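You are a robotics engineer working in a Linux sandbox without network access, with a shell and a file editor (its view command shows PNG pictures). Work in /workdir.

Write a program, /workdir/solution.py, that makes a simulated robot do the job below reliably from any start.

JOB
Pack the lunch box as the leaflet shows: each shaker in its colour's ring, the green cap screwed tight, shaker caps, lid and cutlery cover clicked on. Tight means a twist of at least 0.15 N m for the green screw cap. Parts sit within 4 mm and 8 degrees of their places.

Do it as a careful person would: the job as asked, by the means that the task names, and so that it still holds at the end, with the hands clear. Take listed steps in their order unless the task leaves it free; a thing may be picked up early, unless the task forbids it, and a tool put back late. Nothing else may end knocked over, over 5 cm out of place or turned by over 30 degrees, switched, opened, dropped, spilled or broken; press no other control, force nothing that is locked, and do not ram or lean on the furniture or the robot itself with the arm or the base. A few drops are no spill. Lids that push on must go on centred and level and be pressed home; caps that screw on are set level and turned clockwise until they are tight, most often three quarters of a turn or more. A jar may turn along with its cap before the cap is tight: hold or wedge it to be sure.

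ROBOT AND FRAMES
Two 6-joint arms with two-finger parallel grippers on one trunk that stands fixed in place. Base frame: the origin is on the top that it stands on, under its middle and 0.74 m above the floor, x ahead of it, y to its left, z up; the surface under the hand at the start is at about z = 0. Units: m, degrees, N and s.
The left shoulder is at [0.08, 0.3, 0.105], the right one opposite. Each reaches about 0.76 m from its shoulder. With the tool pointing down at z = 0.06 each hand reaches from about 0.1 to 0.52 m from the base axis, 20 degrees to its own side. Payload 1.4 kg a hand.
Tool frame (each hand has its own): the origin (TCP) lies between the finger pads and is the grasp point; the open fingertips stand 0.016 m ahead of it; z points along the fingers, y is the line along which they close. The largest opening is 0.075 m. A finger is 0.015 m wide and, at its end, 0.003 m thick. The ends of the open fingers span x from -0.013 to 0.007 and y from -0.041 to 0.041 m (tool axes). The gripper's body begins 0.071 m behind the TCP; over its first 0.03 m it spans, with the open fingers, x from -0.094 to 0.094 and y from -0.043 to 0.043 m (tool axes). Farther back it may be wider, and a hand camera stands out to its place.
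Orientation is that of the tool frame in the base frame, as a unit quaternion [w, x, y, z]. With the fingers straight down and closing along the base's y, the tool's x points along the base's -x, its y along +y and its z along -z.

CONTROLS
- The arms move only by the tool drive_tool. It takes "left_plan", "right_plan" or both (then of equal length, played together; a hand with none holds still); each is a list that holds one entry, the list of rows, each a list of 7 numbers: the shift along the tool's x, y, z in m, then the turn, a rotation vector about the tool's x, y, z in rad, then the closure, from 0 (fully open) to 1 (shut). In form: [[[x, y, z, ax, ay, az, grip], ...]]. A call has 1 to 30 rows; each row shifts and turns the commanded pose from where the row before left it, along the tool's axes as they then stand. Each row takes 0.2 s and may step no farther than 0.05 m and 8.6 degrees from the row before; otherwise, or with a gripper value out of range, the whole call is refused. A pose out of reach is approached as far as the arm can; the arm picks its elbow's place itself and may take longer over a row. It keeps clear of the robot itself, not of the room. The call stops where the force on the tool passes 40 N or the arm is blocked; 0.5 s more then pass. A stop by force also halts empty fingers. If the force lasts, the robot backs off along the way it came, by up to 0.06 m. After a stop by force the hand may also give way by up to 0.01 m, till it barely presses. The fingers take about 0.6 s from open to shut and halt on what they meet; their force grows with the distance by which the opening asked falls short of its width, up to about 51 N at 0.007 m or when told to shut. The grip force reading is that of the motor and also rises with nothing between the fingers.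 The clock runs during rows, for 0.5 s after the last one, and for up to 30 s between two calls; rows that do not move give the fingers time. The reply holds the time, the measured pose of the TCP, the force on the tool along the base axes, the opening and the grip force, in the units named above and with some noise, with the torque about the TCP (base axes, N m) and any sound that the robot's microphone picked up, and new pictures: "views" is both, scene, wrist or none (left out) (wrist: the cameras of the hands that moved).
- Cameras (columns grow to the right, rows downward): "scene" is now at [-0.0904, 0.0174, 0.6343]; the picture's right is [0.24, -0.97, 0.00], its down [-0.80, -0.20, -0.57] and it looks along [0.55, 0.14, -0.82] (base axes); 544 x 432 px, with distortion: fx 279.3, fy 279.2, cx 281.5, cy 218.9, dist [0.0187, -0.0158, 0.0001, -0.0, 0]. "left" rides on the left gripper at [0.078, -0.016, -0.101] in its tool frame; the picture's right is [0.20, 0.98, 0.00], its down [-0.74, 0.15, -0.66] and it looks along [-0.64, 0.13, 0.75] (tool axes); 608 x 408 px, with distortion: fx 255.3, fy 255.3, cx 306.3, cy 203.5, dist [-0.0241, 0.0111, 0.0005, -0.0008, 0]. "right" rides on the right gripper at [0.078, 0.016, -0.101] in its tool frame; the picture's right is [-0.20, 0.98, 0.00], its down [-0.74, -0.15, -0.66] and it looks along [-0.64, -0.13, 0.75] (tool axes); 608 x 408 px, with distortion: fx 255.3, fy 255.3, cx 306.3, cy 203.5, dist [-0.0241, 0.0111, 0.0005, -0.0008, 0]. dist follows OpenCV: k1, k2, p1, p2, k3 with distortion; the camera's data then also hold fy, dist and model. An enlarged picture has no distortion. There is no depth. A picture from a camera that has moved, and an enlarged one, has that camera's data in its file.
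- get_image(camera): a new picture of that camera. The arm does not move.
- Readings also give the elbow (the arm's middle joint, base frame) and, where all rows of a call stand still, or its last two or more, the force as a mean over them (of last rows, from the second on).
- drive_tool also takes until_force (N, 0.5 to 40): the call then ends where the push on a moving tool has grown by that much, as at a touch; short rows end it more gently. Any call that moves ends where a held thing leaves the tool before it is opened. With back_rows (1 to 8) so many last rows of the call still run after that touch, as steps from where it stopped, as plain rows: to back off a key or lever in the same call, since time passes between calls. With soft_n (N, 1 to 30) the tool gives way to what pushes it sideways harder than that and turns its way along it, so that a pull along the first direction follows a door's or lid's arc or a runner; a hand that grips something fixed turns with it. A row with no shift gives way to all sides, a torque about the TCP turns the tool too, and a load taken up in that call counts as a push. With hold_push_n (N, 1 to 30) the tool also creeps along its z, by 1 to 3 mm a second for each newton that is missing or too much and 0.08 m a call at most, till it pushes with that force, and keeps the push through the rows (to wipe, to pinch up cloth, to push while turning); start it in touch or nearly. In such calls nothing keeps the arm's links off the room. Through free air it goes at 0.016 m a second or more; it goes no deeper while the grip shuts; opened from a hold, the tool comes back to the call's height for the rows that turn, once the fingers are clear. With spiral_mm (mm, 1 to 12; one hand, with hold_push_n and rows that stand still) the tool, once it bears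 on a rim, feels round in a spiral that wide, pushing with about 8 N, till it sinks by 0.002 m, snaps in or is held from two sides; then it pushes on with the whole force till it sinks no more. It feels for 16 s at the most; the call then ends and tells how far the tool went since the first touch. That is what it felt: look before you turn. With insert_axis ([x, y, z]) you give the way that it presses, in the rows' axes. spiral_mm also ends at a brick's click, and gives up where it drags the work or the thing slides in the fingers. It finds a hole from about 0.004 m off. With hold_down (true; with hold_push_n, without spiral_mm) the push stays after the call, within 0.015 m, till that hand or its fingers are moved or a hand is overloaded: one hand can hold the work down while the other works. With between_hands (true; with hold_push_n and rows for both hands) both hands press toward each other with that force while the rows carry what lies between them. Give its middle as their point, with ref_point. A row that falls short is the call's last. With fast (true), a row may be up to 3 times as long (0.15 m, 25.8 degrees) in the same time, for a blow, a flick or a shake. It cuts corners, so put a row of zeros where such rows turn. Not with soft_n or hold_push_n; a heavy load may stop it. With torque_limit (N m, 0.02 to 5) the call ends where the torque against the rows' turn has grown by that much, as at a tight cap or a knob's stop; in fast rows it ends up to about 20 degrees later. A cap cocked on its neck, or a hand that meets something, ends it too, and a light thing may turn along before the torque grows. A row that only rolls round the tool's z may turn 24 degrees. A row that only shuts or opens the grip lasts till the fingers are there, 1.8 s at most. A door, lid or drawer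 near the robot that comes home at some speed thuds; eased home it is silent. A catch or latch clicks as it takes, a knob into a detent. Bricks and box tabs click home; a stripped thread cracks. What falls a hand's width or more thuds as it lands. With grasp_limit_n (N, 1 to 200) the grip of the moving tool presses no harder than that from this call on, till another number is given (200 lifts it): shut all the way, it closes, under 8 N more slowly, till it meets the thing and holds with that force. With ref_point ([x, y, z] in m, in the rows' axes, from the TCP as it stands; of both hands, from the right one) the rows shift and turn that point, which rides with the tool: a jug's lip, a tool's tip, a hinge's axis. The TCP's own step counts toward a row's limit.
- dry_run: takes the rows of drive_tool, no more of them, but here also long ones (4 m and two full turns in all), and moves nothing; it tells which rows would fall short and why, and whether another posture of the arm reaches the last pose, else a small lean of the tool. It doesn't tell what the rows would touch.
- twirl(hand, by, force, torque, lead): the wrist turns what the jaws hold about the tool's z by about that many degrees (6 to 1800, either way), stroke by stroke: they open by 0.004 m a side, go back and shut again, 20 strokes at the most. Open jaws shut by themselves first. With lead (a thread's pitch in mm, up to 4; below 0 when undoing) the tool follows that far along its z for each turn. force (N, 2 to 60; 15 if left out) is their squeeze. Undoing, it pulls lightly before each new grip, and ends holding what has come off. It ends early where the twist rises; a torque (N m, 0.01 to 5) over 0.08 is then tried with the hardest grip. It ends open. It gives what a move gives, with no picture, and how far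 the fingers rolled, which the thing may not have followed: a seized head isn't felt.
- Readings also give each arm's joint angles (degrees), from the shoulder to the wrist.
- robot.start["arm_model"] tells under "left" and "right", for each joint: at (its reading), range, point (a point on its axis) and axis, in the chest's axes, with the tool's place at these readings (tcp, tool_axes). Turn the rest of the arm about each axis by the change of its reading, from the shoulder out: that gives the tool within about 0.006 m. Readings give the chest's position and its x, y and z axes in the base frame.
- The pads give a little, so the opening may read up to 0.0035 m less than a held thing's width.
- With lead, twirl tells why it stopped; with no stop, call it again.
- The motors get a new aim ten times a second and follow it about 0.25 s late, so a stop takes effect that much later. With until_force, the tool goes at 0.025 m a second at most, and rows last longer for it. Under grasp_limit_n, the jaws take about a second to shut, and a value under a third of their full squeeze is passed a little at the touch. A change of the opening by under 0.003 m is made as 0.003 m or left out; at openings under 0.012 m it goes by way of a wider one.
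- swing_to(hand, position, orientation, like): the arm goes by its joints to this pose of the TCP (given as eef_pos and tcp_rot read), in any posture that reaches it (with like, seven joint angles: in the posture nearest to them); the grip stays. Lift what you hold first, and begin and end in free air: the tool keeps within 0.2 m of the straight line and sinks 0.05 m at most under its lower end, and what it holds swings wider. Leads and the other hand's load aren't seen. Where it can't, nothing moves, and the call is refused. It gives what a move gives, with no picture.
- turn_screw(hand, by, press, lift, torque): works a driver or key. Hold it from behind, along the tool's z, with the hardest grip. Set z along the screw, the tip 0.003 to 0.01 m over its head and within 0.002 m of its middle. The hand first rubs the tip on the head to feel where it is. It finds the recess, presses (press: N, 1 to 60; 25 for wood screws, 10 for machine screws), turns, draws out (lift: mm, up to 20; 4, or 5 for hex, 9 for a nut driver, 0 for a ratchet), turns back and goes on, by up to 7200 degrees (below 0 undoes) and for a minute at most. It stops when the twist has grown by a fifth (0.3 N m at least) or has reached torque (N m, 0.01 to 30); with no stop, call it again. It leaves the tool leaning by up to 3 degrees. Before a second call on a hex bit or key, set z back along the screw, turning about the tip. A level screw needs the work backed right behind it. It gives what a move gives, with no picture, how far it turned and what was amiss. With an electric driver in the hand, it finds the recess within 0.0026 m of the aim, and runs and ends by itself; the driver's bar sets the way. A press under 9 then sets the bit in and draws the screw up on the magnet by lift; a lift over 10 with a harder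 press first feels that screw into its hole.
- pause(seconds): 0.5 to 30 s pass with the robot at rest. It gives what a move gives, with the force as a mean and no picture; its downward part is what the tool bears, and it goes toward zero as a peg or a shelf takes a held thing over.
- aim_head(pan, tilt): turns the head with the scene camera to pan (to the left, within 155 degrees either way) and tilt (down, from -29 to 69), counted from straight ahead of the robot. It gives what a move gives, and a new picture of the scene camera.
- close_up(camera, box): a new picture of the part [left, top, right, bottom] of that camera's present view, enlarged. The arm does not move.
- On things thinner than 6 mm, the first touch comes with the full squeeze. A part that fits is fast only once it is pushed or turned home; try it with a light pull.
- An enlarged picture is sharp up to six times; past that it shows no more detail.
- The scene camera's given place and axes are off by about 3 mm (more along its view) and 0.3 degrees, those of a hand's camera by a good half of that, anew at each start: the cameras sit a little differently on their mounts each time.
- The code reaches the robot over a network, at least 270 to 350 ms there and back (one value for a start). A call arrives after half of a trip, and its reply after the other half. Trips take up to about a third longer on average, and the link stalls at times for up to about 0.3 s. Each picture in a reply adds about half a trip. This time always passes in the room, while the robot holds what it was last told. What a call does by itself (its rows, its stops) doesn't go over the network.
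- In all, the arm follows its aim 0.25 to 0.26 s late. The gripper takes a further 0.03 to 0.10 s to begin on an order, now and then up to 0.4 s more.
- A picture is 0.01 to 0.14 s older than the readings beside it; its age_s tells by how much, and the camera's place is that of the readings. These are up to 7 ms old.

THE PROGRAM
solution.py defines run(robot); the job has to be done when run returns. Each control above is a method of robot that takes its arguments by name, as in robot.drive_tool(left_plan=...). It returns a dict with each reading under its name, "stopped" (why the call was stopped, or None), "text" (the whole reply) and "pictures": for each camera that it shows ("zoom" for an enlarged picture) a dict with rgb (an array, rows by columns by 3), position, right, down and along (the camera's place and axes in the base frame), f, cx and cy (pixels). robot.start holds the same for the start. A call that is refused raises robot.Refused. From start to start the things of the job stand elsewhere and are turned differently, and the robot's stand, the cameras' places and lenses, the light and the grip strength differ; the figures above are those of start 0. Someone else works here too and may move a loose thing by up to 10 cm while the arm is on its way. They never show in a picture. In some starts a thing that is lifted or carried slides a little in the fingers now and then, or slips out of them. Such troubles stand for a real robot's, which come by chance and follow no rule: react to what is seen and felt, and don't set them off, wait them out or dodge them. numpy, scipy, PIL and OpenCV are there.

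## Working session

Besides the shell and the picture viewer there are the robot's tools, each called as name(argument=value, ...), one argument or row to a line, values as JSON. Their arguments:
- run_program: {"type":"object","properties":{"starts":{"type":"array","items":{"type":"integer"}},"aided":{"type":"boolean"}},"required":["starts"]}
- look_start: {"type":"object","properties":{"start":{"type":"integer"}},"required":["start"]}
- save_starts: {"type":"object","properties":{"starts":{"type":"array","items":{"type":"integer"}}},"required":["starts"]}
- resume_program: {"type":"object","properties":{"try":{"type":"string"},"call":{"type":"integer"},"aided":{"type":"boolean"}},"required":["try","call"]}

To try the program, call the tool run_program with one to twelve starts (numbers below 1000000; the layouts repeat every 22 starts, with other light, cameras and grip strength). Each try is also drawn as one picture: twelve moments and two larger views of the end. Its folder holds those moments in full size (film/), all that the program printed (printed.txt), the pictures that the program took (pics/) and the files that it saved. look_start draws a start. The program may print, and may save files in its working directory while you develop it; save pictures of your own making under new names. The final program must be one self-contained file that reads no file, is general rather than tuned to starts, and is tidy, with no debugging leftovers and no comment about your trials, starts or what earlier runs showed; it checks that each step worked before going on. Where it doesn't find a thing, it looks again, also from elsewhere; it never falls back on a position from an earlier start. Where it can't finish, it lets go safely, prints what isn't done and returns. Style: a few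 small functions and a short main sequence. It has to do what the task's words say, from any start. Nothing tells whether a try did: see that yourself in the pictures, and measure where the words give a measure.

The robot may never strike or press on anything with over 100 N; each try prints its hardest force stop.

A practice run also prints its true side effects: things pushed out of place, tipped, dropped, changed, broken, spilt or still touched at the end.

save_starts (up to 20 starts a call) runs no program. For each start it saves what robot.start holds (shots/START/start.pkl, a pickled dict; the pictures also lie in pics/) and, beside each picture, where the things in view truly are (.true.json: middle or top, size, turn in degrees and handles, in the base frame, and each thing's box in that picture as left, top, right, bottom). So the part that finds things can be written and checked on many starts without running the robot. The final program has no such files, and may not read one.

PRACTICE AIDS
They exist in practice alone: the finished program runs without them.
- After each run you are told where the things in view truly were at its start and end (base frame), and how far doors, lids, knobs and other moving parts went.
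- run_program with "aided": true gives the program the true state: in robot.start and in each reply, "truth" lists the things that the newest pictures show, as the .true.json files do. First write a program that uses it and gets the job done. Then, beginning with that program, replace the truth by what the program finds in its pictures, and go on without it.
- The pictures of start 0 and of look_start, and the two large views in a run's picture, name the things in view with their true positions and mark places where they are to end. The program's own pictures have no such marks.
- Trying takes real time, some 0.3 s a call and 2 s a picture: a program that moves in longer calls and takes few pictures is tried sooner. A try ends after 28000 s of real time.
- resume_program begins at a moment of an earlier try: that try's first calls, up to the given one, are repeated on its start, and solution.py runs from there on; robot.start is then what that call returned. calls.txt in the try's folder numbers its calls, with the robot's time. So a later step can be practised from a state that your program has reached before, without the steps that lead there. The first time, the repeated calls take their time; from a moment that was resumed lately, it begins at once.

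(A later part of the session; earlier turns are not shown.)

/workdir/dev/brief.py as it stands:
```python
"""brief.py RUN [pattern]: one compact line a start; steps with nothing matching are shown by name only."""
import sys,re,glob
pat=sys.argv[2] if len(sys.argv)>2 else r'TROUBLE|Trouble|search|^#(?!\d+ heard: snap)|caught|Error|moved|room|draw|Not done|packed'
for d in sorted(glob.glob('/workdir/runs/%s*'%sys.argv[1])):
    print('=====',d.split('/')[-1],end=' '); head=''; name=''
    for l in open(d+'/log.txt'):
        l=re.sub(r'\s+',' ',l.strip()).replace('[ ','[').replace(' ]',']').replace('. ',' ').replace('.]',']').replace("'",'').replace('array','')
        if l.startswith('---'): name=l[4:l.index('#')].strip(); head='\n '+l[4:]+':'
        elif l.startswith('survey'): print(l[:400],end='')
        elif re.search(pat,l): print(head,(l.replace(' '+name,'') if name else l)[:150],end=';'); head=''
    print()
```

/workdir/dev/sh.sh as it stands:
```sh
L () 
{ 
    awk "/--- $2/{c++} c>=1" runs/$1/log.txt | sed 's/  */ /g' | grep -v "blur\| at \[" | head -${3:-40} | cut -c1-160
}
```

```bash
cd /workdir; sed -n 170,190p runs/043_start198/log.txt | cut -c1-200; grep -n -A32 -e "--- cover" runs/043_start198/log.txt | cut -c1-160 | head -60; cat solution.py
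```

```text
  TRUE [ 24.6 -36.3   4.   71. ] tilt 2 top 29
== checkpoint tomato 2 call 415 t 915.8 cpu 36
--- tomato 3 # 415
plan tomato 3 9.2 ('right', 35.0) None 6.2 0.7
  blur tomato 3 0.98
  locate tomato 3 0.94 65 [ 0.2 -0.  -0.5 -0.   0.   0. ]
  locate tomato 3 0.82 400 [-0.8 -0.   0.8  0.  -0.  -0. ]
    settle 0 0.9 [-4.  -0.5 -3.3]
  grasp tomato 3 [-4.  -0.5 -3.3  0.1 -0.7  0. ] opening 41.1 24 0.2

Trouble: the fingers missed the tomato 3
--- tomato 3 # 436
plan tomato 3 10.8 ('right', 45.0) None 5.9 0.7
  blur tomato 3 1.07
  locate tomato 3 0.96 67 [ 0.3  1.1 -2.6 -0.   0.   0. ]
  locate tomato 3 0.81 400 [-0.8 -0.6  0.8  0.   0.   0. ]
    settle 0 1.5 [-0.1  0.2  0.2]
  clasp 0 22.9 3.7
  grasp tomato 3 [-0.3 -0.3  0.   0.2 -0.1 -0.1] opening 22.9 24 3.7
  blur box 0.78
  in hand tomato 3 0.43 325 [-0.7 -0.2  0.   0.  -0.  -0. ]
383:--- cover # 869
384-  locate lid 0.91 1105 [ 0.3  0.3 -1.1 -0.2 -0.1 -0.3]
385-  verify spoon 0.77 211 [-0.9  0.5  0.   0.4 -0.1 -0.9] [-0.9  0.5]
386-  verify fork 0.94 165 [-0.3 -0.1  0.  -0.5  0.8 -0.3] [-0.3 -0.1]
387-draw -3.833333333333333 [-27.  60.  34.  55.  91.   2.] [574. 577.  57.] [-97. -52.]
388-  blur cover 1.14
389-  locate cover 0.91 421 [-0.6  3.8 -0.   0.1  0.1 -0. ]
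390-  blur cover 1.11
391-  moved cover 0.03 [-31.6  89.6  -0.2  -0.1  -0.1   0.5]
392-  locate cover 0.93 261 [-0.7  1.4 -0.6  0.  -0.   0.1]
393-plan cover 18.9 ('left', 45.0) [280. 480. 120.] 10.9 0.0
394-  blur cover 0.92
395-  locate cover 0.97 470 [-3.4  6.3  0.   0.1  0.1  0. ]
396-
397-Trouble: the left hand cannot get there with the cover
398:--- cover # 894
399-  locate lid 0.91 1105 [ 0.3  0.3 -1.2 -0.2 -0.1 -0.2]
400-  verify spoon 0.73 211 [-0.8  0.4  0.   0.5 -0.1 -0.8] [-0.8  0.4]
401-  verify fork 0.95 165 [-0.4 -0.1  0.  -0.4  0.7 -0.3] [-0.4 -0.1]
402-draw -3.833333333333333 [-42.  64.  31.  52.  89.  88.] [550. 703.  57.] [-85. -70.]
403-  blur cover 0.75
404-  locate cover 0.98 374 [ 0.6  1.8  1.7 -0.1  0.   0.2]
405-  blur cover 0.72
406-  moved cover 0.21 [-4.6 10.1 -0.  -0.1 -0.1  0. ]
407-  locate cover 1.0 314 [-0.2  0.  -0.3  0.  -0.1 -0. ]
408-plan cover 4.8 ('left', 24.0) None 4.8 0.0
409-  blur lid 1.3
410-  locate lid 0.92 899 [-0.5  1.2  0.  -0.  -0.   0. ]
411-  blur cover 0.7
412-  locate cover 0.97 476 [-2.8  3.3 -1.1  0.1  0.1  0. ]
413-
414-Trouble: the left hand cannot get there with the cover
415:--- cover # 921
416-  locate lid 0.83 1095 [ 0.8 -0.9 -1.2 -0.1 -0.1 -0.3]
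417-  verify spoon 0.71 211 [-0.8  0.4  0.   0.7 -0.2 -0.8] [-0.8  0.4]
418-  verify fork 0.98 165 [-0.2 -0.1  0.  -0.5  0.9 -0.2] [-0.2 -0.1]
419-plan cover 13.5 ('left', 35.0) [200.  60.  30.] 5.5 0.0
420-draw -2.833333333333333 [-24.  42.  64.  53.  91.   2.] [503. 519.  58.] [-107.   26.]
421-  blur cover 0.95
422-  locate cover 0.91 433 [ 1.4 -4.  -1.6  0.   0.1  0.2]
423-  blur cover 0.88
424-  moved cover 0.19 [ 5.2 18.9 -0.  -0.1 -0.1 -1.6]
425-  locate cover 0.83 425 [ 0.4 -1.   1.1  0.1  0.2  0.2]
426-plan cover 0.8 ('left', 12.0) None 0.8 0.0
427-  blur lid 0.9
428-  locate lid 0.91 981 [-0.3 -1.1 -0.2 -0.1  0.1  0. ]
429-  blur cover 0.62
430-  locate cover 0.96 460 [-1.1  1.8  0.5  0.   0.1 -0. ]
431-  locate cover 0.96 465 [-0.3  0.4  0.2  0.   0.   0. ]
432-    settle 0 0.7 [ 1.1 -0.4  1.6]
433-  grasp cover [ 0.8 -0.6  1.7  0.  -0.   0. ] opening 49.1 50 51.0
434-  blur lid 1.03
435-  in hand cover 0.96 482 [ 1.8  0.1  0.4 -0.1 -0.4  0. ]
436-  locate lid 0.93 390 [0.2 0.4 0.3 0.  0.  0.1]
437-    settle 0 7.3 [-0.1 -0.1 -2.5]
438-  press 8 [ 0.  -0.1  1.7  0.3  0.1  0. ] 13.1
439-#982 heard: snap
440-  press 14 [-0.1 -0.8  1.   0.3  0.1  0. ] 19.7
441-  down [-0.1 -0.8  1.   0.3  0.1  0. ] [-0.1 -0.8  1. ]
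442-  TRUE [ 0.  0. 66. -0.] tilt 0 top 87
import sys; sys.path.insert(0,'/workdir/dev')
from harness import *
@main
def run(R):
    scene=R.scene=Scene(R)
    get_ready(scene); save(scene,'calibrated')
    R.aim_head(pan=heading(scene['box'].pose[:,3]-HEAD)*.6,tilt=55)
    log('survey',survey_errors(R,scene))
    work(scene); finish(scene)
```

run_program(
  starts=[201,210,211,212,213,214,215,216,217,220,221,222],
  aided=true,
)

```text
start 201: the program ran to its end; ended at 2037 s after 958 calls; force stops 0; side effects: none; picture: runs/044_start201/film.png
truly, at the start (base frame, m): lunch box middle [0.219, 0.464, 0.021], turned -167.0 degrees; long divider middle [0.471, 0.482, 0.024], turned -107.0 degrees; short divider middle [0.428, 0.495, 0.024], turned -107.0 degrees; ice pack middle [0.284, 0.17, 0.018], turned -4.0 degrees; frittata square middle [0.312, 0.263, 0.015], turned -162.0 degrees; frittata square middle [0.408, 0.111, 0.015], turned 111.0 degrees; orange tomato middle [0.62, 0.237, 0.012], turned 167.0 degrees; orange tomato middle [0.394, 0.047, 0.012], turned 168.0 degrees; orange tomato middle [0.26, 0.099, 0.012], turned -144.0 degrees; dressing pot middle [0.171, 0.191, 0.022], turned 12.0 degrees; salt shaker middle [0.337, 0.332, 0.022], turned -86.0 degrees; pepper shaker middle [0.593, 0.096, 0.022], turned -176.0 degrees; travel fork middle [0.44, 0.699, 0.016], turned -74.0 degrees; travel spoon middle [0.491, 0.714, 0.016], turned -74.0 degrees; green screw cap middle [0.165, 0.274, 0.008], turned 176.0 degrees; white shaker cap middle [0.193, 0.044, 0.006], turned 159.0 degrees
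truly, at the end (base frame, m): lunch box middle [0.216, 0.485, 0.021], turned 164.0 degrees; travel fork middle [0.218, 0.495, 0.063], turned 164.0 degrees; travel spoon middle [0.212, 0.471, 0.063], turned 164.0 degrees; lunch box lid middle [0.216, 0.485, 0.054], turned -16.0 degrees; cutlery cover middle [0.216, 0.485, 0.077], turned 165.0 degrees; tomato dish middle [0.24, -0.665, 0.005], turned -90.0 degrees; serving platter middle [0.365, -0.39, 0.008], turned -90.0 degrees
calls 958 t 2037.0 cpu 64 MB 299

start 210: the program ran to its end; ended at 1817 s after 879 calls; force stops 0; side effects: none; picture: runs/044_start210/film.png
truly, at the start (base frame, m): lunch box middle [0.242, 0.378, 0.021], turned -9.0 degrees; long divider middle [0.485, 0.383, 0.024], turned -99.0 degrees; short divider middle [0.442, 0.39, 0.024], turned -99.0 degrees; ice pack middle [0.217, -0.005, 0.018], turned -33.0 degrees; frittata square middle [0.221, 0.226, 0.015], turned -58.0 degrees; frittata square middle [0.356, 0.072, 0.019], turned -67.0 degrees; orange tomato middle [0.364, -0.004, 0.012], turned -135.0 degrees; orange tomato middle [0.612, 0.098, 0.012], turned 14.0 degrees; orange tomato middle [0.493, 0.15, 0.018], turned 133.0 degrees; dressing pot middle [0.364, 0.237, 0.022], turned 143.0 degrees; salt shaker middle [0.158, 0.138, 0.022], turned 127.0 degrees; pepper shaker middle [0.278, 0.117, 0.022], turned -14.0 degrees; travel fork middle [0.438, 0.587, 0.016], turned -73.0 degrees; travel spoon middle [0.489, 0.602, 0.016], turned -73.0 degrees; green screw cap middle [0.521, -0.003, 0.008], turned -158.0 degrees; white shaker cap middle [0.432, 0.273, 0.006], turned -43.0 degrees
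truly, at the end (base frame, m): lunch box middle [0.298, 0.372, 0.021], turned -9.0 degrees; travel fork middle [0.295, 0.359, 0.063], turned -9.0 degrees; travel spoon middle [0.3, 0.384, 0.063], turned -9.0 degrees; lunch box lid middle [0.298, 0.372, 0.054], turned -9.0 degrees; cutlery cover middle [0.298, 0.372, 0.077], turned -9.0 degrees; tomato dish middle [0.24, -0.765, 0.005], turned -90.0 degrees; serving platter middle [0.365, -0.49, 0.008], turned -90.0 degrees
calls 879 t 1816.8 cpu 57 MB 299

start 211: the program ran to its end; ended at 1852 s after 830 calls; force stops 0; side effects: none; picture: runs/044_start211/film.png
truly, at the start (base frame, m): lunch box middle [0.195, 0.459, 0.021], turned -94.0 degrees; long divider middle [0.489, 0.422, 0.024], turned -83.0 degrees; short divider middle [0.445, 0.416, 0.024], turned -83.0 degrees; ice pack middle [0.589, 0.123, 0.018], turned 92.0 degrees; frittata square middle [0.37, 0.3, 0.021], turned -44.0 degrees; frittata square middle [0.403, 0.111, 0.015], turned -163.0 degrees; orange tomato middle [0.319, 0.191, 0.012], turned 17.0 degrees; orange tomato middle [0.39, 0.204, 0.018], turned -67.0 degrees; orange tomato middle [0.229, 0.082, 0.012], turned 163.0 degrees; dressing pot middle [0.256, 0.214, 0.022], turned -126.0 degrees; salt shaker middle [0.18, 0.051, 0.022], turned 51.0 degrees; pepper shaker middle [0.252, 0.286, 0.022], turned 22.0 degrees; travel fork middle [0.365, 0.674, 0.016], turned -118.0 degrees; travel spoon middle [0.412, 0.65, 0.016], turned -118.0 degrees; green screw cap middle [0.072, 0.13, 0.008], turned -111.0 degrees; white shaker cap middle [0.313, 0.457, 0.006], turned -139.0 degrees
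truly, at the end (base frame, m): lunch box middle [0.166, 0.52, 0.021], turned -45.0 degrees; travel fork middle [0.156, 0.511, 0.063], turned -45.0 degrees; travel spoon middle [0.175, 0.53, 0.063], turned -46.0 degrees; lunch box lid middle [0.166, 0.52, 0.054], turned 135.0 degrees; cutlery cover middle [0.166, 0.52, 0.077], turned 134.0 degrees; cutlery rest middle [0.389, 0.663, 0.006], turned -117.0 degrees; serving platter middle [0.365, -0.39, 0.008], turned -90.0 degrees
calls 830 t 1851.8 cpu 58 MB 296

start 212: the program ran to its end; ended at 1798 s after 823 calls; force stops 0; side effects: none; picture: runs/044_start212/film.png
truly, at the start (base frame, m): lunch box middle [0.251, 0.389, 0.021], turned -170.0 degrees; long divider middle [0.476, 0.361, 0.024], turned -92.0 degrees; short divider middle [0.432, 0.363, 0.024], turned -92.0 degrees; ice pack middle [0.244, 0.103, 0.018], turned -14.0 degrees; frittata square middle [0.161, 0.193, 0.015], turned -117.0 degrees; frittata square middle [0.422, 0.028, 0.019], turned 175.0 degrees; orange tomato middle [0.584, 0.02, 0.012], turned 90.0 degrees; orange tomato middle [0.291, -0.035, 0.012], turned 178.0 degrees; orange tomato middle [0.442, 0.134, 0.012], turned 8.0 degrees; dressing pot middle [0.075, 0.143, 0.022], turned -81.0 degrees; salt shaker middle [0.251, 0.027, 0.022], turned 155.0 degrees; pepper shaker middle [0.501, -0.02, 0.022], turned 151.0 degrees; travel fork middle [0.395, 0.579, 0.016], turned -98.0 degrees; travel spoon middle [0.448, 0.572, 0.016], turned -98.0 degrees; green screw cap middle [0.343, 0.241, 0.008], turned 146.0 degrees; white shaker cap middle [0.255, 0.206, 0.006], turned -10.0 degrees
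truly, at the end (base frame, m): lunch box middle [0.267, 0.415, 0.021], turned 140.0 degrees; travel fork middle [0.274, 0.425, 0.063], turned 140.0 degrees; travel spoon middle [0.257, 0.404, 0.063], turned 139.0 degrees; lunch box lid middle [0.267, 0.415, 0.054], turned 140.0 degrees; cutlery cover middle [0.267, 0.415, 0.077], turned 140.0 degrees; tomato dish middle [0.24, -0.765, 0.005], turned -90.0 degrees; serving platter middle [0.365, -0.49, 0.008], turned -90.0 degrees; cutlery rest middle [0.422, 0.578, 0.006], turned -98.0 degrees
calls 823 t 1798.2 cpu 54 MB 270

start 213: the program ran to its end; ended at 1983 s after 944 calls; force stops 0; side effects: none; picture: runs/044_start213/film.png
truly, at the start (base frame, m): lunch box middle [0.298, 0.319, 0.021], turned -82.0 degrees; long divider middle [0.491, 0.242, 0.024], turned -93.0 degrees; short divider middle [0.447, 0.245, 0.024], turned -93.0 degrees; ice pack middle [0.32, 0.004, 0.018], turned -75.0 degrees; frittata square middle [0.603, -0.12, 0.015], turned 100.0 degrees; frittata square middle [0.567, -0.044, 0.015], turned 22.0 degrees; orange tomato middle [0.353, -0.137, 0.012], turned 180.0 degrees; orange tomato middle [0.376, -0.091, 0.012], turned -96.0 degrees; orange tomato middle [0.312, -0.087, 0.012], turned 95.0 degrees; dressing pot middle [0.222, -0.022, 0.022], turned 72.0 degrees; salt shaker middle [0.213, 0.159, 0.022], turned 77.0 degrees; pepper shaker middle [0.297, 0.143, 0.022], turned -42.0 degrees; travel fork middle [0.368, 0.538, 0.016], turned -95.0 degrees; travel spoon middle [0.421, 0.534, 0.016], turned -95.0 degrees; green screw cap middle [0.139, 0.146, 0.008], turned 147.0 degrees; white shaker cap middle [0.188, -0.11, 0.006], turned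 150.0 degrees
truly, at the end (base frame, m): lunch box middle [0.296, 0.323, 0.021], turned -82.0 degrees; travel fork middle [0.282, 0.321, 0.063], turned -82.0 degrees; travel spoon middle [0.309, 0.324, 0.063], turned -83.0 degrees; lunch box lid middle [0.296, 0.323, 0.054], turned -82.0 degrees; cutlery cover middle [0.296, 0.323, 0.077], turned -82.0 degrees; frittata wedge middle [0.272, -0.38, 0.025], turned 0.0 degrees; serving platter middle [0.365, -0.59, 0.008], turned -90.0 degrees; cutlery rest middle [0.395, 0.539, 0.006], turned -95.0 degrees; frittata wedge middle [0.272, -0.3, 0.025], turned 0.0 degrees
calls 944 t 1982.7 cpu 60 MB 335

start 214: the program ran to its end; ended at 1721 s after 827 calls; force stops 0; side effects: none; picture: runs/044_start214/film.png
truly, at the start (base frame, m): lunch box middle [0.201, 0.517, 0.021], turned -90.0 degrees; long divider middle [0.369, 0.505, 0.024], turned -90.0 degrees; short divider middle [0.325, 0.505, 0.024], turned -90.0 degrees; ice pack middle [0.205, 0.255, 0.018], turned 4.0 degrees; frittata square middle [0.423, 0.111, 0.015], turned 38.0 degrees; frittata square middle [0.204, 0.17, 0.015], turned 155.0 degrees; orange tomato middle [0.309, 0.356, 0.012], turned 144.0 degrees; orange tomato middle [0.472, 0.286, 0.012], turned 107.0 degrees; orange tomato middle [0.288, 0.209, 0.018], turned 68.0 degrees; salt shaker middle [-0.044, 0.152, 0.022], turned -130.0 degrees; pepper shaker middle [0.013, 0.45, 0.022], turned 163.0 degrees; travel fork middle [0.268, 0.735, 0.016], turned -105.0 degrees; travel spoon middle [0.319, 0.722, 0.016], turned -105.0 degrees; green screw cap middle [-0.039, 0.259, 0.008], turned -74.0 degrees; white shaker cap middle [-0.045, 0.422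, 0.006], turned 89.0 degrees; black shaker cap middle [0.115, 0.161, 0.006], turned -20.0 degrees
truly, at the end (base frame, m): lunch box middle [0.201, 0.515, 0.021], turned -90.0 degrees; travel fork middle [0.188, 0.515, 0.063], turned -90.0 degrees; travel spoon middle [0.213, 0.515, 0.063], turned -90.0 degrees; lunch box lid middle [0.201, 0.515, 0.054], turned 90.0 degrees; cutlery cover middle [0.201, 0.515, 0.077], turned 90.0 degrees; divider holder middle [0.347, 0.505, 0.009], turned -90.0 degrees; cutlery rest middle [0.294, 0.731, 0.006], turned -105.0 degrees; serving platter middle [0.265, -0.34, 0.008], turned -90.0 degrees
calls 827 t 1721.0 cpu 57 MB 328

start 215: the program ran to its end; ended at 1897 s after 883 calls; force stops 0; side effects: none; picture: runs/044_start215/film.png
truly, at the start (base frame, m): lunch box middle [0.301, 0.306, 0.021], turned -88.0 degrees; long divider middle [0.479, 0.322, 0.024], turned -102.0 degrees; short divider middle [0.436, 0.331, 0.024], turned -102.0 degrees; ice pack middle [0.136, 0.162, 0.018], turned 180.0 degrees; frittata square middle [0.431, 0.159, 0.019], turned 36.0 degrees; frittata square middle [0.567, 0.01, 0.015], turned 27.0 degrees; orange tomato middle [0.454, 0.053, 0.012], turned -82.0 degrees; orange tomato middle [0.414, -0.036, 0.012], turned 23.0 degrees; orange tomato middle [0.298, -0.058, 0.012], turned -88.0 degrees; dressing pot middle [0.281, 0.114, 0.022], turned -131.0 degrees; salt shaker middle [0.133, -0.076, 0.022], turned -55.0 degrees; pepper shaker middle [0.27, 0.009, 0.022], turned -27.0 degrees; travel fork middle [0.427, 0.54, 0.016], turned -92.0 degrees; travel spoon middle [0.479, 0.538, 0.016], turned -92.0 degrees; white shaker cap middle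 [0.63, 0.024, 0.006], turned -155.0 degrees; black shaker cap middle [0.202, 0.014, 0.006], turned 26.0 degrees
truly, at the end (base frame, m): lunch box middle [0.3, 0.307, 0.021], turned -88.0 degrees; travel fork middle [0.286, 0.308, 0.063], turned -88.0 degrees; travel spoon middle [0.313, 0.309, 0.063], turned -88.0 degrees; lunch box lid middle [0.3, 0.307, 0.054], turned -88.0 degrees; cutlery cover middle [0.3, 0.307, 0.077], turned -88.0 degrees; serving platter middle [0.365, -0.54, 0.008], turned -90.0 degrees; frittata wedge middle [0.272, -0.33, 0.025], turned 0.0 degrees; tomato dish middle [0.24, -0.815, 0.005], turned -90.0 degrees
truly, parts that move: green gift box right inner wall turns from 90 (shut) to 0 (open) degrees: 0 at the start, 0 to 0 on the way, 0 at the end
calls 883 t 1897.2 cpu 65 MB 322

start 216: the program ran to its end; ended at 1912 s after 865 calls; force stops 0; side effects: none; picture: runs/044_start216/film.png
truly, at the start (base frame, m): lunch box middle [0.295, 0.193, 0.021], turned -92.0 degrees; long divider middle [0.489, 0.166, 0.024], turned -82.0 degrees; short divider middle [0.446, 0.16, 0.024], turned -82.0 degrees; ice pack middle [0.069, 0.138, 0.018], turned 163.0 degrees; frittata square middle [0.462, -0.159, 0.021], turned -57.0 degrees; frittata square middle [0.396, 0.026, 0.015], turned -103.0 degrees; orange tomato middle [0.074, -0.066, 0.012], turned 169.0 degrees; orange tomato middle [0.339, -0.24, 0.012], turned -149.0 degrees; orange tomato middle [0.392, -0.168, 0.018], turned -160.0 degrees; dressing pot middle [0.294, -0.132, 0.022], turned -131.0 degrees; salt shaker middle [0.178, -0.065, 0.022], turned -109.0 degrees; pepper shaker middle [0.098, -0.129, 0.022], turned -171.0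 degrees; travel fork middle [0.415, 0.422, 0.016], turned -95.0 degrees; travel spoon middle [0.468, 0.418, 0.016], turned -95.0 degrees; green screw cap middle [0.182, -0.207, 0.008], turned -3.0 degrees; white shaker cap middle [0.464, -0.25, 0.006], turned -19.0 degrees
truly, at the end (base frame, m): lunch box middle [0.293, 0.192, 0.021], turned -92.0 degrees; travel fork middle [0.28, 0.192, 0.063], turned -92.0 degrees; travel spoon middle [0.307, 0.191, 0.063], turned -92.0 degrees; lunch box lid middle [0.293, 0.192, 0.054], turned -92.0 degrees; cutlery cover middle [0.293, 0.192, 0.077], turned -92.0 degrees; frittata wedge middle [0.272, -0.48, 0.025], turned 0.0 degrees; frittata wedge middle [0.272, -0.4, 0.025], turned 0.0 degrees; frittata wedge middle [0.404, -0.48, 0.025], turned 180.0 degrees; frittata board middle [0.338, -0.4, 0.006], turned -90.0 degrees; frittata wedge middle [0.272, -0.32, 0.025], turned 0.0 degrees; serving platter middle [0.365, -0.69, 0.008], turned -90.0 degrees; pepper tin middle [0.16, 0.845, 0.009], turned 4.0 degrees; frittata wedge middle [0.404, -0.4, 0.025], turned 180.0 degrees
calls 865 t 1911.4 cpu 66 MB 298

start 217: the program ran to its end; ended at 1916 s after 890 calls; force stops 1, the hardest at 41 N; side effects: none; picture: runs/044_start217/film.png
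truly, at the start (base frame, m): lunch box middle [0.31, 0.164, 0.021], turned -84.0 degrees; long divider middle [0.487, 0.118, 0.024], turned -94.0 degrees; short divider middle [0.443, 0.121, 0.024], turned -94.0 degrees; ice pack middle [0.251, -0.02, 0.018], turned -86.0 degrees; frittata square middle [0.444, -0.24, 0.015], turned -13.0 degrees; frittata square middle [0.418, -0.133, 0.021], turned -24.0 degrees; orange tomato middle [0.212, -0.101, 0.012], turned -89.0 degrees; orange tomato middle [0.616, -0.157, 0.012], turned 74.0 degrees; orange tomato middle [0.157, -0.056, 0.012], turned 95.0 degrees; dressing pot middle [0.165, 0.094, 0.022], turned -169.0 degrees; salt shaker middle [0.33, 0.009, 0.022], turned -83.0 degrees; pepper shaker middle [0.188, -0.269, 0.022], turned 17.0 degrees; travel fork middle [0.402, 0.424, 0.016], turned -98.0 degrees; travel spoon middle [0.455, 0.417, 0.016], turned -98.0 degrees; green screw cap middle [0.132, 0.028, 0.008], turned 17.0 degrees; white shaker cap middle [0.277, -0.109, 0.006], turned 126.0 degrees
truly, at the end (base frame, m): lunch box middle [0.308, 0.167, 0.021], turned -84.0 degrees; travel fork middle [0.294, 0.164, 0.063], turned -84.0 degrees; travel spoon middle [0.32, 0.166, 0.063], turned -84.0 degrees; lunch box lid middle [0.308, 0.167, 0.054], turned -84.0 degrees; cutlery cover middle [0.308, 0.167, 0.077], turned 97.0 degrees; frittata wedge middle [0.272, -0.48, 0.025], turned 0.0 degrees; frittata wedge middle [0.272, -0.4, 0.025], turned 0.0 degrees; frittata wedge middle [0.404, -0.48, 0.025], turned 180.0 degrees; frittata board middle [0.338, -0.4, 0.006], turned -90.0 degrees; frittata wedge middle [0.272, -0.32, 0.025], turned 0.0 degrees; serving platter middle [0.365, -0.69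, 0.008], turned -90.0 degrees; pepper tin middle [0.16, 0.845, 0.009], turned 4.0 degrees; frittata wedge middle [0.404, -0.4, 0.025], turned 180.0 degrees
calls 890 t 1915.7 cpu 65 MB 298

start 220: the program ran to its end; ended at 2189 s after 1019 calls; force stops 0; side effects: none; picture: runs/044_start220/film.png
truly, at the start (base frame, m): lunch box middle [0.305, 0.249, 0.021], turned -97.0 degrees; long divider middle [0.486, 0.246, 0.024], turned -85.0 degrees; short divider middle [0.442, 0.242, 0.024], turned -85.0 degrees; ice pack middle [0.428, -0.124, 0.018], turned -92.0 degrees; frittata square middle [0.173, 0.139, 0.015], turned 85.0 degrees; frittata square middle [0.542, -0.154, 0.015], turned -13.0 degrees; orange tomato middle [0.558, -0.073, 0.012], turned -99.0 degrees; orange tomato middle [0.595, -0.019, 0.012], turned -143.0 degrees; orange tomato middle [0.414, 0.068, 0.018], turned 116.0 degrees; dressing pot middle [0.128, -0.135, 0.022], turned -170.0 degrees; salt shaker middle [0.121, 0.18, 0.022], turned -119.0 degrees; pepper shaker middle [0.278, 0.008, 0.022], turned 177.0 degrees; travel fork middle [0.421, 0.471, 0.016], turned -118.0 degrees; travel spoon middle [0.468, 0.446, 0.016], turned -118.0 degrees; green screw cap middle [0.248, -0.052, 0.008], turned 171.0 degrees; white shaker cap middle [0.099, 0.098, 0.006], turned -153.0 degrees
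truly, at the end (base frame, m): lunch box middle [0.304, 0.25, 0.021], turned -98.0 degrees; travel fork middle [0.292, 0.252, 0.063], turned -98.0 degrees; travel spoon middle [0.319, 0.249, 0.063], turned -98.0 degrees; lunch box lid middle [0.304, 0.25, 0.054], turned 82.0 degrees; cutlery cover middle [0.304, 0.25, 0.077], turned -98.0 degrees; frittata wedge middle [0.272, -0.38, 0.025], turned 0.0 degrees; serving platter middle [0.365, -0.59, 0.008], turned -90.0 degrees; frittata wedge middle [0.272, -0.3, 0.025], turned 0.0 degrees; frittata wedge middle [0.404, -0.38, 0.025], turned 180.0 degrees
calls 1019 t 2189.2 cpu 65 MB 337

start 221: the program ran to its end; ended at 1860 s after 872 calls; force stops 0; side effects: none; picture: runs/044_start221/film.png
truly, at the start (base frame, m): lunch box middle [0.306, 0.266, 0.021], turned -87.0 degrees; long divider middle [0.487, 0.261, 0.024], turned -100.0 degrees; short divider middle [0.443, 0.268, 0.024], turned -100.0 degrees; ice pack middle [0.302, -0.003, 0.018], turned -110.0 degrees; frittata square middle [0.251, 0.101, 0.015], turned 41.0 degrees; frittata square middle [0.355, -0.144, 0.015], turned -114.0 degrees; orange tomato middle [0.418, 0.142, 0.012], turned -32.0 degrees; orange tomato middle [0.484, 0.101, 0.018], turned -19.0 degrees; orange tomato middle [0.375, -0.027, 0.018], turned -167.0 degrees; dressing pot middle [0.086, 0.125, 0.022], turned 34.0 degrees; salt shaker middle [0.285, -0.127, 0.022], turned 106.0 degrees; pepper shaker middle [0.183, 0.112, 0.022], turned -82.0 degrees; travel fork middle [0.411, 0.468, 0.016], turned -91.0 degrees; travel spoon middle [0.464, 0.467, 0.016], turned -91.0 degrees; green screw cap middle [0.135, -0.139, 0.008], turned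 99.0 degrees; white shaker cap middle [0.539, -0.104, 0.006], turned -162.0 degrees
truly, at the end (base frame, m): lunch box middle [0.304, 0.267, 0.021], turned -87.0 degrees; travel fork middle [0.29, 0.268, 0.063], turned -87.0 degrees; travel spoon middle [0.317, 0.267, 0.063], turned -88.0 degrees; lunch box lid middle [0.304, 0.267, 0.054], turned -87.0 degrees; cutlery cover middle [0.304, 0.267, 0.077], turned 93.0 degrees; frittata wedge middle [0.272, -0.38, 0.025], turned 0.0 degrees; serving platter middle [0.365, -0.59, 0.008], turned -90.0 degrees; frittata wedge middle [0.272, -0.3, 0.025], turned 0.0 degrees; frittata wedge middle [0.404, -0.38, 0.025], turned 180.0 degrees
calls 872 t 1859.5 cpu 62 MB 298

start 222: the program ran to its end; ended at 1749 s after 846 calls; force stops 0; side effects: none; picture: runs/044_start222/film.png
truly, at the start (base frame, m): lunch box middle [0.235, 0.328, 0.021], turned 179.0 degrees; long divider middle [0.453, 0.25, 0.024], turned -94.0 degrees; short divider middle [0.409, 0.253, 0.024], turned -94.0 degrees; ice pack middle [0.256, 0.108, 0.018], turned -172.0 degrees; frittata square middle [0.41, 0.077, 0.021], turned 55.0 degrees; frittata square middle [0.448, -0.128, 0.015], turned -24.0 degrees; orange tomato middle [0.301, -0.075, 0.012], turned 170.0 degrees; orange tomato middle [0.41, -0.034, 0.018], turned 26.0 degrees; orange tomato middle [0.228, -0.035, 0.012], turned -118.0 degrees; dressing pot middle [0.104, -0.038, 0.022], turned -5.0 degrees; salt shaker middle [0.18, 0.171, 0.022], turned 127.0 degrees; pepper shaker middle [0.335, 0.188, 0.022], turned -166.0 degrees; travel fork middle [0.374, 0.486, 0.016], turned -54.0 degrees; travel spoon middle [0.416, 0.517,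 0.016], turned -54.0 degrees; green screw cap middle [0.304, 0.027, 0.008], turned -95.0 degrees; white shaker cap middle [0.09, 0.139, 0.006], turned 111.0 degrees
truly, at the end (base frame, m): lunch box middle [0.266, 0.334, 0.021], turned 100.0 degrees; travel fork middle [0.279, 0.336, 0.063], turned 100.0 degrees; travel spoon middle [0.253, 0.332, 0.063], turned 100.0 degrees; lunch box lid middle [0.266, 0.334, 0.054], turned -80.0 degrees; cutlery cover middle [0.266, 0.334, 0.077], turned 99.0 degrees; frittata wedge middle [0.272, -0.3, 0.025], turned 0.0 degrees; cutlery rest middle [0.394, 0.504, 0.006], turned -54.0 degrees
calls 846 t 1748.5 cpu 56 MB 295
```

```bash
cd /workdir; python3 dev/brief.py 044 | cut -c1-520; cat dev/acc.py | head -30
```

```text
===== 044_start201 survey (([0.2, -3.9]), {box: ([2., 2., -0., 180])})
 long divider # 86: room [24 24 0 0 0 -20] [49 0] left 0; search box 0.35 850 [-0.3 -0.5 -0 -0 0 -0.1]; Trouble: the box is not where it was;
 long divider # 92: room [-12 -24 -0 0 -0 -30] [61 0] left 12; search box 0.83 944 [-0.1 -0 0 0.2 0.6 0];
 spoon # 703: Trouble: the left hand cannot get there with the;
 fork # 764: caught [-0.2 -0.1 4.7 0 0.1 0.3]; caught [0.4 1.2 6.3 0.8 -0.3 -0]; caught [-0 -0.5 4.8 -0 -0 0.1]; caught [-0.3 0.3 6.2 0.2 -0 -0]; Trouble: the does not go into its place;
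 fork # 828: caught [-1.1 -0.3 9.3 0.2 -0.1 0.2]; caught [0.1 0.5 6.2 0.4 -0.2 0.2]; caught [0.3 0.5 6.5 0.1 -0.3 0.1];
 cover # 908: The lunch box is packed.;
===== 044_start210 survey (([1 , 5.8]), {box: ([-58., 3., 0., 0]), tomato 3: ([-1., 1., 5., 0])})
 long divider # 84: room [24 24 -0 -0 0 -40] [77 0] left 0; moved box 0.33 [58.6 7.1 -0 -0 0 -0.3];
 ice pack # 245: Trouble: the does not sit right;
 ice pack # 281: search 0.78 167 [-3.2 0.2 -0.4 -1.5 -7.8 -3.5];
 tomato 2 # 347: Trouble: the fingers missed the;
 cover # 834: The lunch box is packed.;
===== 044_start211 survey (([-0.3, 1]), {ice pack: ([-6., -1., -0., 0])})
 long divider # 85: room [-60 -36 -0 0 0 50] [71 0] left 0;
 cover # 766: draw -2.833333333333333 [-56 53 57 23 85 85] [467 811 55] [-68 -86]; The lunch box is packed.;
===== 044_start212 survey (([2.9, 2.4]), {pepper shaker: ([-5., 0., -0., 0])})
 long divider # 85: room [-24 -24 -0 0 -0 -50] [75 0] left 0;
 frittata 2 # 208: Trouble: the fingers missed the;
 frittata 2 # 222: moved 0.1 [24.3 -16.4 -4.6 -6.3 -4.5 2.6];
 pepper shaker # 396: Trouble: the left hand cannot get there with the;
 cover # 771: The lunch box is packed.;
===== 044_start213 survey (([7.7, 4.9]), {frittata 1: ([2., 1., -4., 1]), spoon: ([-4., 1., -0., 1])})
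 frittata 1 # 150: moved 0.11 [64.8 -6.3 4.4 0 0 -5.5]; Trouble: the right hand cannot get there with the;
 ice pack # 290: caught [0.1 0.2 4.6 -0.2 -0 -0.1];
 cover # 800: #854 STOP stopped in row 6 (left hand): the held thing left the tool; the commanded pose is now the measured one; Trouble: the left arm was stopped: stopped in row 6 (left hand): the held thing left the tool; the commanded pose is now the measured one;
 cover # 855: search 0.66 368 [2.8 -2.5 0 -0 0 -0.1]; search 0.75 368 [-0 -0.5 0 -1.3 -0.4 -0.2]; The lunch box is packed.;
===== 044_start214 survey (([2.7, 1.3]), {cover: ([-1., -4., -0., -1]), frittata 2: ([0., 0., -6., -1]), tomato 1: ([0., -0., -6., 0]), green cap: ([-3., 5., 0., 0])})
 ice pack # 260: caught [-1.6 1 0.5 0 -0.1 0];
 black cap # 497: moved 0.01 [37.3 58.6 -0.1 -0 0 -0];
 cover # 773: draw -2.833333333333333 [-60 59 46 29 85 85] [446 850 55] [-63 -90]; The lunch box is packed.;
===== 044_start215 survey (([2.8, -0.8]), {frittata 1: ([-1., 0., -5., -1]), white cap: ([-6., -6., -0., 0])})
 frittata 1 # 149: Trouble: the left hand cannot get there with the;
 pepper shaker # 398: #423 STOP stopped in row 3 (left hand): it sank and bears again, or is held from two sides; the commanded pose is now the measured one; #423 the left tool went since the first touch: [-0.0005, 0.0008, -0.008];
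 white cap # 526: Trouble: the right hand cannot get there with the;
 white cap # 536: Trouble: no hand can get at the;
 cover # 839: The lunch box is packed.;
===== 044_start216 survey (([4.8, 4.3]), {})
 pepper shaker # 389: #414 STOP stopped in row 3 (left hand): it sank and bears again, or is held from two sides; the commanded pose is now the measured one; #414 the left tool went since the first touch: [-0.0006, 0.0016, -0.0092];
 salt shaker # 421: #446 STOP stopped in row 3 (left hand): it sank and bears again, or is held from two sides; the commanded pose is now the measured one; #446 the left tool went since the first touch: [0.0007, -0.006, -0.0097];
 white cap # 514: moved green cap 0.3 [3.2 -12.4 -0 -0 0 -0];
 green cap # 582: moved 0.11 [-3 20.3 0 0 0 0];
 lid # 676: #723 the left tool went since the first touch: [-0.0018, -0.0006, 0.0012]; caught [0.8 -0.4 6.5 2.4 1.2 0.3];
 cover # 809: draw -4.833333333333333 [-29 57 35 61 90 -2] [548 578 58] [-96 -54]; The lunch box is packed.;
===== 044_start217 survey (([7.2, -0.7]), {tomato 3: ([-4., 1., -2., 0])})
 cover # 836: #882 STOP stopped in row 1 (left hand): the force on the tool passed its limit at 41 N (the readings are from after the stop); the commanded pose is n; #885 STOP stopped in row 3 (left hand): it sank and bears again, or is held from two sides; the commanded pose is now the measured one; #885 the left tool went since the first touch: [-0.0001, 0.0053, -0.004]; The lunch box is packed.;
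===== 044_start220 survey (([-4.8, -0.3]), {frittata 1: ([2., -0., -5., -0]), tomato 2: ([-35., -54., -6., 0]), tomato 3: ([1., 0., -6., 0])})
 ice pack # 259: #306 STOP stopped in row 6 (left hand): the held thing left the tool; the commanded pose is now the measured one; Trouble: the left arm was stopped: stopped in row 6 (left hand): the held thing left the tool; the commanded pose is now the measured one;
 tomato 1 # 388: moved tomato 2 0.32 [1.6 -3.4 5.5 -0 0 -0];
 cover # 889: draw -3.833333333333333 [-26 61 33 55 92 2] [574 573 57] [-97 -52]; #929 STOP stopped in row 7 (left hand): the held thing left the tool; the commanded pose is now the measured one; Trouble: the left arm was stopped: stopped in row 7 (left hand): the held thing left the tool; the commanded pose is now the measured one;
 cover # 930: search 0.65 368 [-2.9 3 0 0 -0 0]; search 0.65 368 [-0.1 -1 -0.1 4 -0.2 -0.3]; The lunch box is packed.;
===== 044_start221 survey (([-0.9, 0.1]), {})
 ice pack # 221: caught [0.5 -1.7 0.6 -0.1 0 0.1]; Trouble: the does not sit right;
 ice pack # 270: search 0.59 362 [-12.7 1.1 -10.2 -0.5 -4.7 0.3]; search 0.8 364 [22.9 -0.5 -0.6 0.2 -0.1 0.1]; caught [-0.6 -2.7 0.4 -0.3 0.2 0.3];
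 cover # 817: #867 STOP stopped in row 3 (left hand): it sank and bears again, or is held from two sides; the commanded pose is now the measured one; #867 the left tool went since the first touch: [0.0006, 0.0044, -0.0065]; The lunch box is packed.;
===== 044_start222 survey (([6.2 , 3.05]), {cover: ([-0., 4., 0., -0])})
 long divider # 84: room [-36 -12 -0 0 -0 -80] [104 0] left 0;
 frittata 2 # 237: caught [-0.7 -1.2 0.4 -0.3 0.2 -0.1];
 cover # 771: The lunch box is packed.;
import sys,re,glob,numpy as np
NOM={'frittata 1':(-81.5,-35.75),'frittata 2':(-30.5,-35.75),'ice pack':(-55.75,35.75),'spoon':(0,13.3),'fork':(0,-13.3),'tomato 1':(88.7,-35.75),'tomato 2':(22.9,-35.75),'tomato 3':(55.8,-35.75)}
out={}
for d in sorted(sum((glob.glob('/workdir/runs/%s_*'%r) for r in sys.argv[1:]),[])):
    V=None;A=None
    for l in open(d+'/log.txt'):
        num=lambda s:np.array(s.replace(',',' ').split(),float)
        if l.startswith('---'): name=l[4:l.index('#')].strip()
        if 'verify '+(name if 'name' in dir() else '#') in l: V=num(re.findall(r'\[(.*?)\]',l)[-1])
        if l.startswith('  TRUE [') and name in NOM: out.setdefault(name.rstrip(' 12 3'),[]).append((num(re.findall(r'\[(.*?)\]',l)[0])[:2]-NOM[name],V,d[-3:]))
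for n,L in out.items():
    T=np.array([t for t,v,_ in L]); V=np.array([v for t,v,_ in L])
    print(n,len(T),'true mean',T.mean(0).round(1),'sd',T.std(0).round(1),'| seen-true mean',(V-T).mean(0).round(1),'sd',(V-T).std(0).round(1),'worst',[(s,*t.round(1).tolist(),*v.tolist()) for t,v,s in sorted(L,key=lambda x:-np.linalg.norm(x[0]))[:4]])
```

```bash
cd /workdir; python3 dev/acc.py 044 | cut -c1-330; python3 dev/acc.py 038 039 043 044 | cut -c1-330; source dev/sh.sh; sed -n '/--- spoon/,/checkpoint fork/p' runs/044_start201/log.txt | grep -v blur | cut -c1-140 | head -90
```

```text
frittata 24 true mean [ 0.4 -0. ] sd [1.  1.2] | seen-true mean [0. 0.] sd [0.5 0.6] worst [('213', 0.4, -2.4, 0.4, -1.1), ('213', -0.1, -2.4, 0.0, -1.4), ('221', 1.5, -1.8, 1.2, -1.4), ('201', 0.6, 2.1, 0.6, 2.3)]
ice pack 12 true mean [ 0.7 -0. ] sd [0.7 1.3] | seen-true mean [-0.3 -0.1] sd [0.5 0.6] worst [('220', 1.9, 1.0, 0.8, 0.5), ('212', 0.9, 1.8, 0.1, 1.5), ('221', 0.5, -1.9, 0.4, -1.6), ('217', 1.8, 0.1, 0.9, -1.1)]
tomato 36 true mean [ 0.4 -0.4] sd [0.7 0.7] | seen-true mean [-0.4  0.1] sd [0.7 0.5] worst [('217', 1.4, -1.5, -0.0, -0.9), ('213', 0.1, -1.9, -0.0, -1.1), ('211', 0.4, -1.8, 0.3, -1.1), ('220', 1.6, 0.5, 0.3, 0.2)]
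spoon 12 true mean [ 0.  -0.4] sd [0.9 0.9] | seen-true mean [-0.1  0.2] sd [0.6 0.5] worst [('217', 2.2, -1.5, 1.6, -1.0), ('201', -0.3, -1.9, -0.4, -0.7), ('215', -1.5, -0.2, -0.6, 0.0), ('220', -1.0, 0.7, -0.4, 1.4)]
fork 12 true mean [-0.   0.2] sd [0.8 1. ] | seen-true mean [-0.1 -0.2] sd [0.7 0.4] worst [('201', 0.8, 3.1, 0.9, 1.9), ('221', -1.7, -0.6, -0.7, -1.0), ('217', 1.5, -0.9, 0.7, -1.6), ('220', -0.3, 1.1, -0.4, 0.8)]
frittata 97 true mean [ 0.6 -0.3] sd [1.  1.2] | seen-true mean [0.1 0.1] sd [0.6 0.5] worst [('206', 2.5, -2.2, 2.0, -1.9), ('206', 2.5, -2.2, 1.5, -1.9), ('183', 3.1, 0.2, 2.6, -0.1), ('186', 2.8, -0.9, 2.4, -0.5)]
ice pack 47 true mean [ 0.4 -0.3] sd [1.  1.2] | seen-true mean [-0.1  0. ] sd [0.7 0.5] worst [('190', 1.0, 3.1, 1.4, 2.4), ('204', -0.5, 2.5, -0.7, 1.6), ('188', -2.0, -1.5, 0.5, -0.6), ('195', -2.0, -1.5, -1.9, -0.6)]
tomato 140 true mean [ 0.2 -0.5] sd [0.7 0.7] | seen-true mean [-0.3  0.1] sd [0.8 0.5] worst [('209', -0.3, -2.1, 0.0, -1.3), ('217', 1.4, -1.5, -0.0, -0.9), ('168', 1.9, 0.9, 0.3, 0.2), ('209', -1.5, -1.4, -1.3, -0.2)]
spoon 45 true mean [ 0.3 -0.4] sd [1.1 0.9] | seen-true mean [-0.1  0.2] sd [0.8 0.4] worst [('189', -3.1, 0.8, -2.0, 1.0), ('217', 2.2, -1.5, 1.6, -1.0), ('209', 1.4, -2.2, 1.2, -1.3), ('180', 2.2, -1.3, 0.5, -0.9)]
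fork 45 true mean [ 0.4 -0. ] sd [1.2 1. ] | seen-true mean [-0.3 -0.1] sd [0.9 0.4] worst [('180', 3.8, -0.8, 1.0, 0.0), ('202', 3.8, -0.8, 1.4, -1.0), ('201', 0.8, 3.1, 0.9, 1.9), ('166', 2.4, -0.7, 1.6, -0.4)]
--- spoon # 703
plan spoon 36.2 ('left', -11.86) [240. 620.   0.] 7.3 18.2
  locate spoon 0.82 174 [-1.5  2.4 -3.5  0.   0.1  1.1]

Trouble: the left hand cannot get there with the spoon
--- spoon # 706
plan spoon 40.0 ('left', -23.86) [240. 620.   0.] 7.3 18.2
  locate spoon 0.93 163 [-0.3 -0.6 -1.8 -0.   0.   0.3]
  locate spoon 0.99 220 [ 0.1  0.7 -0.5  0.  -0.1 -0.3]
    settle 0 1.3 [-2.  -0.8  2. ]
  grasp spoon [-1.3 -0.6  1.8 -0.  -0.2  0.1] opening 9.4 10 32.9
    settle 0 7.3 [ 2.   1.  -2.1]
plan spoon 18.8 ('left', 0.0) None 0.1 18.2
  locate spoon 0.89 142 [ 1.4  3.4 -1.4  0.   0.1 -2.9]
  locate spoon 0.98 293 [ 0.7  0.  -1.5  0.1 -0.1 -0. ]
    settle 0 5.2 [ 0.1  0.  -1.3]
  grasp spoon [ 0.6 -0.1 -1.9 -0.   0.1 -0. ] opening 9.2 10 32.3
  in hand spoon 1.0 168 [ 1.2  0.2 -1.3 -0.   1.8  0.1]
  locate lid 0.88 708 [ 0.1 -0.1 -0.4 -0.2 -0.1 -0.2]
    settle 0 4.6 [ 0.2 -0.2 -1.5]
  down [-0.2 -0.2  1.5  0.2  0.   0. ] [-0.2 -0.2  1.5]
  locate lid 0.88 759 [ 0.5 -0.2 -0.1 -0.1 -0.1 -0. ]
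  verify spoon 0.96 136 [-0.4 -0.7  0.  -0.5  0.   0.3] [-0.4 -0.7]
  TRUE [-0.3 11.4 59.   0. ] tilt 0 top 67
== checkpoint spoon call 764 t 1628.0 cpu 55
--- fork # 764
plan fork 30.0 ('left', 45.0) None 3.9 18.2
  wide fork 0.62 0.64 [-2.6 -0.  -4.7  0.   0.1  1.2]
  locate fork 0.62 255 [ 1.4  1.4 -0.9  0.   0.1  1.7]
  wide fork 0.68 0.77 [-1.8 -1.2 -2.3  0.1  0.3 -0.3]
  locate fork 0.68 398 [ 0.1 -0.9 -1.  -0.  -0.  -0.4]
    settle 0 -0.6 [-1.2 -0.1 -2.5]
  grasp fork [-0.9  0.1 -2.2  0.2  0.1  0. ] opening 8.8 10 35.3
  side view 1.01 [ 91. -15.  15.   0.  -0.  40.]
  in hand fork 0.74 309 [-0.4  0.4  3.6  0.5 -2.4  0.4]
  locate lid 0.81 902 [-0.8  1.   1.   0.2  0.4 -0.2]
    settle 0 8.1 [-3.4  0.1 -3.4]
  caught [-0.2 -0.1  4.7  0.   0.1  0.3]
  side view 1.01 [ 91. -15.  15.  -0.   0.  40.]
  in hand fork 0.49 318 [-0.9 -0.1 -1.4  0.2  0.7  0.2]
  locate lid 0.86 903 [-0.4  0.2 -0.   0.1  0.1  0. ]
    settle 4 5.5 [-4.1 -0.9 -4.8]
  caught [ 0.4  1.2  6.3  0.8 -0.3 -0. ]
  side view 1.01 [ 91. -15.  15.  -0.   0.  40.]
  in hand fork 0.66 306 [-0.8 -0.   2.3  0.2  2.6 -0.3]
  locate lid 0.86 902 [ 0.  -0.2  0.   0.1  0.1 -0.1]
    settle 0 8.4 [-3.5  0.5 -3.3]
  caught [-0.  -0.5  4.8 -0.  -0.   0.1]
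  side view 1.01 [ 91. -15.  15.   0.  -0.  40.]
  in hand fork 0.48 288 [-1.2  0.4 -1.4 -0.3 -0.4  0.1]
  locate lid 0.85 905 [-0.2  0.   0.3  0.   0.   0. ]
    settle 0 10.3 [-4.7 -0.3 -4.1]
  caught [-0.3  0.3  6.2  0.2 -0.  -0. ]

Trouble: the fork does not go into its place
--- fork # 828
  in hand fork 0.84 334 [ 0.6 -0.2  1.8  0.1  3.5 -0.4]
    settle 0 -0.1 [1.1 0.8 0.6]
plan fork 34.6 ('left', 45.0) None 3.4 18.3
  wide fork 0.65 0.64 [-1.8  1.1 -2.4  0.   0.2  0.8]
  locate fork 0.65 241 [-0.9  1.4 -1.3  0.   0.3  0.8]
  locate fork 0.77 354 [-0.4 -0.9 -1.1  0.1  0.1  0.2]
    settle 0 0.4 [-0.6  1.1  0.4]
  grasp fork [-0.6  1.2  1.4 -0.3 -0.2 -0.1] opening 9.0 10 36.9
  side view 1.01 [ 91. -15.  15.   0.   0.  40.]
  in hand fork 0.71 289 [-0.5  1.3  2.5 -0.6 -0.8  0. ]
  locate lid 0.85 904 [-0.1 -0.1 -0.2  0.1  0.  -0. ]
    settle 8 5.0 [-7.3  0.3 -5.8]
  caught [-1.1 -0.3  9.3  0.2 -0.1  0.2]
  side view 1.02 [ 91. -15.  15.  -0.  -0.  40.]
  in hand fork 0.82 285 [ 2.  -0.8 -3.7  0.8 -1.3  0.5]
  locate lid 0.83 902 [-0.   0.1 -0.   0.   0.   0. ]
    settle 4 4.6 [-4.1 -0.4 -4.6]
  caught [ 0.1  0.5  6.2  0.4 -0.2  0.2]
  side view 1.02 [ 91. -15.  15.  -0.   0.  40.]
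  in hand fork 0.84 282 [ 0.1 -0.2 -0.7  0.5 -0.2 -0. ]
  locate lid 0.84 899 [-0.  -0.2 -0.1  0.  -0.   0. ]
    settle 4 5.1 [-4.3 -0.4 -4.9]
  caught [ 0.3  0.5  6.5  0.1 -0.3  0.1]
  side view 1.02 [ 91. -15.  15.   0.   0.  40.]
  in hand fork 0.84 282 [-0.1 -0.1 -0.1  0.2 -0.  -0. ]
  locate lid 0.81 900 [-0.1 -0.1  0.1  0.   0.  -0. ]
    settle 0 3.4 [-1.2  0.2 -0.5]
  down [-0.6 -0.3  1.2 -0.1  0.1  0.1] [-0.6 -0.3  1.2]
  locate lid 0.79 911 [ 1.   2.9 -0.6 -0.2 -0.2  0.3]
  verify fork 0.97 184 [ 0.9  1.9 -0.   0.7  1.   0.2] [0.9 1.9]
  TRUE [  0.8 -10.2  59.   -0. ] tilt 0 top 67
== checkpoint fork call 908 t 1917.5 cpu 62
```

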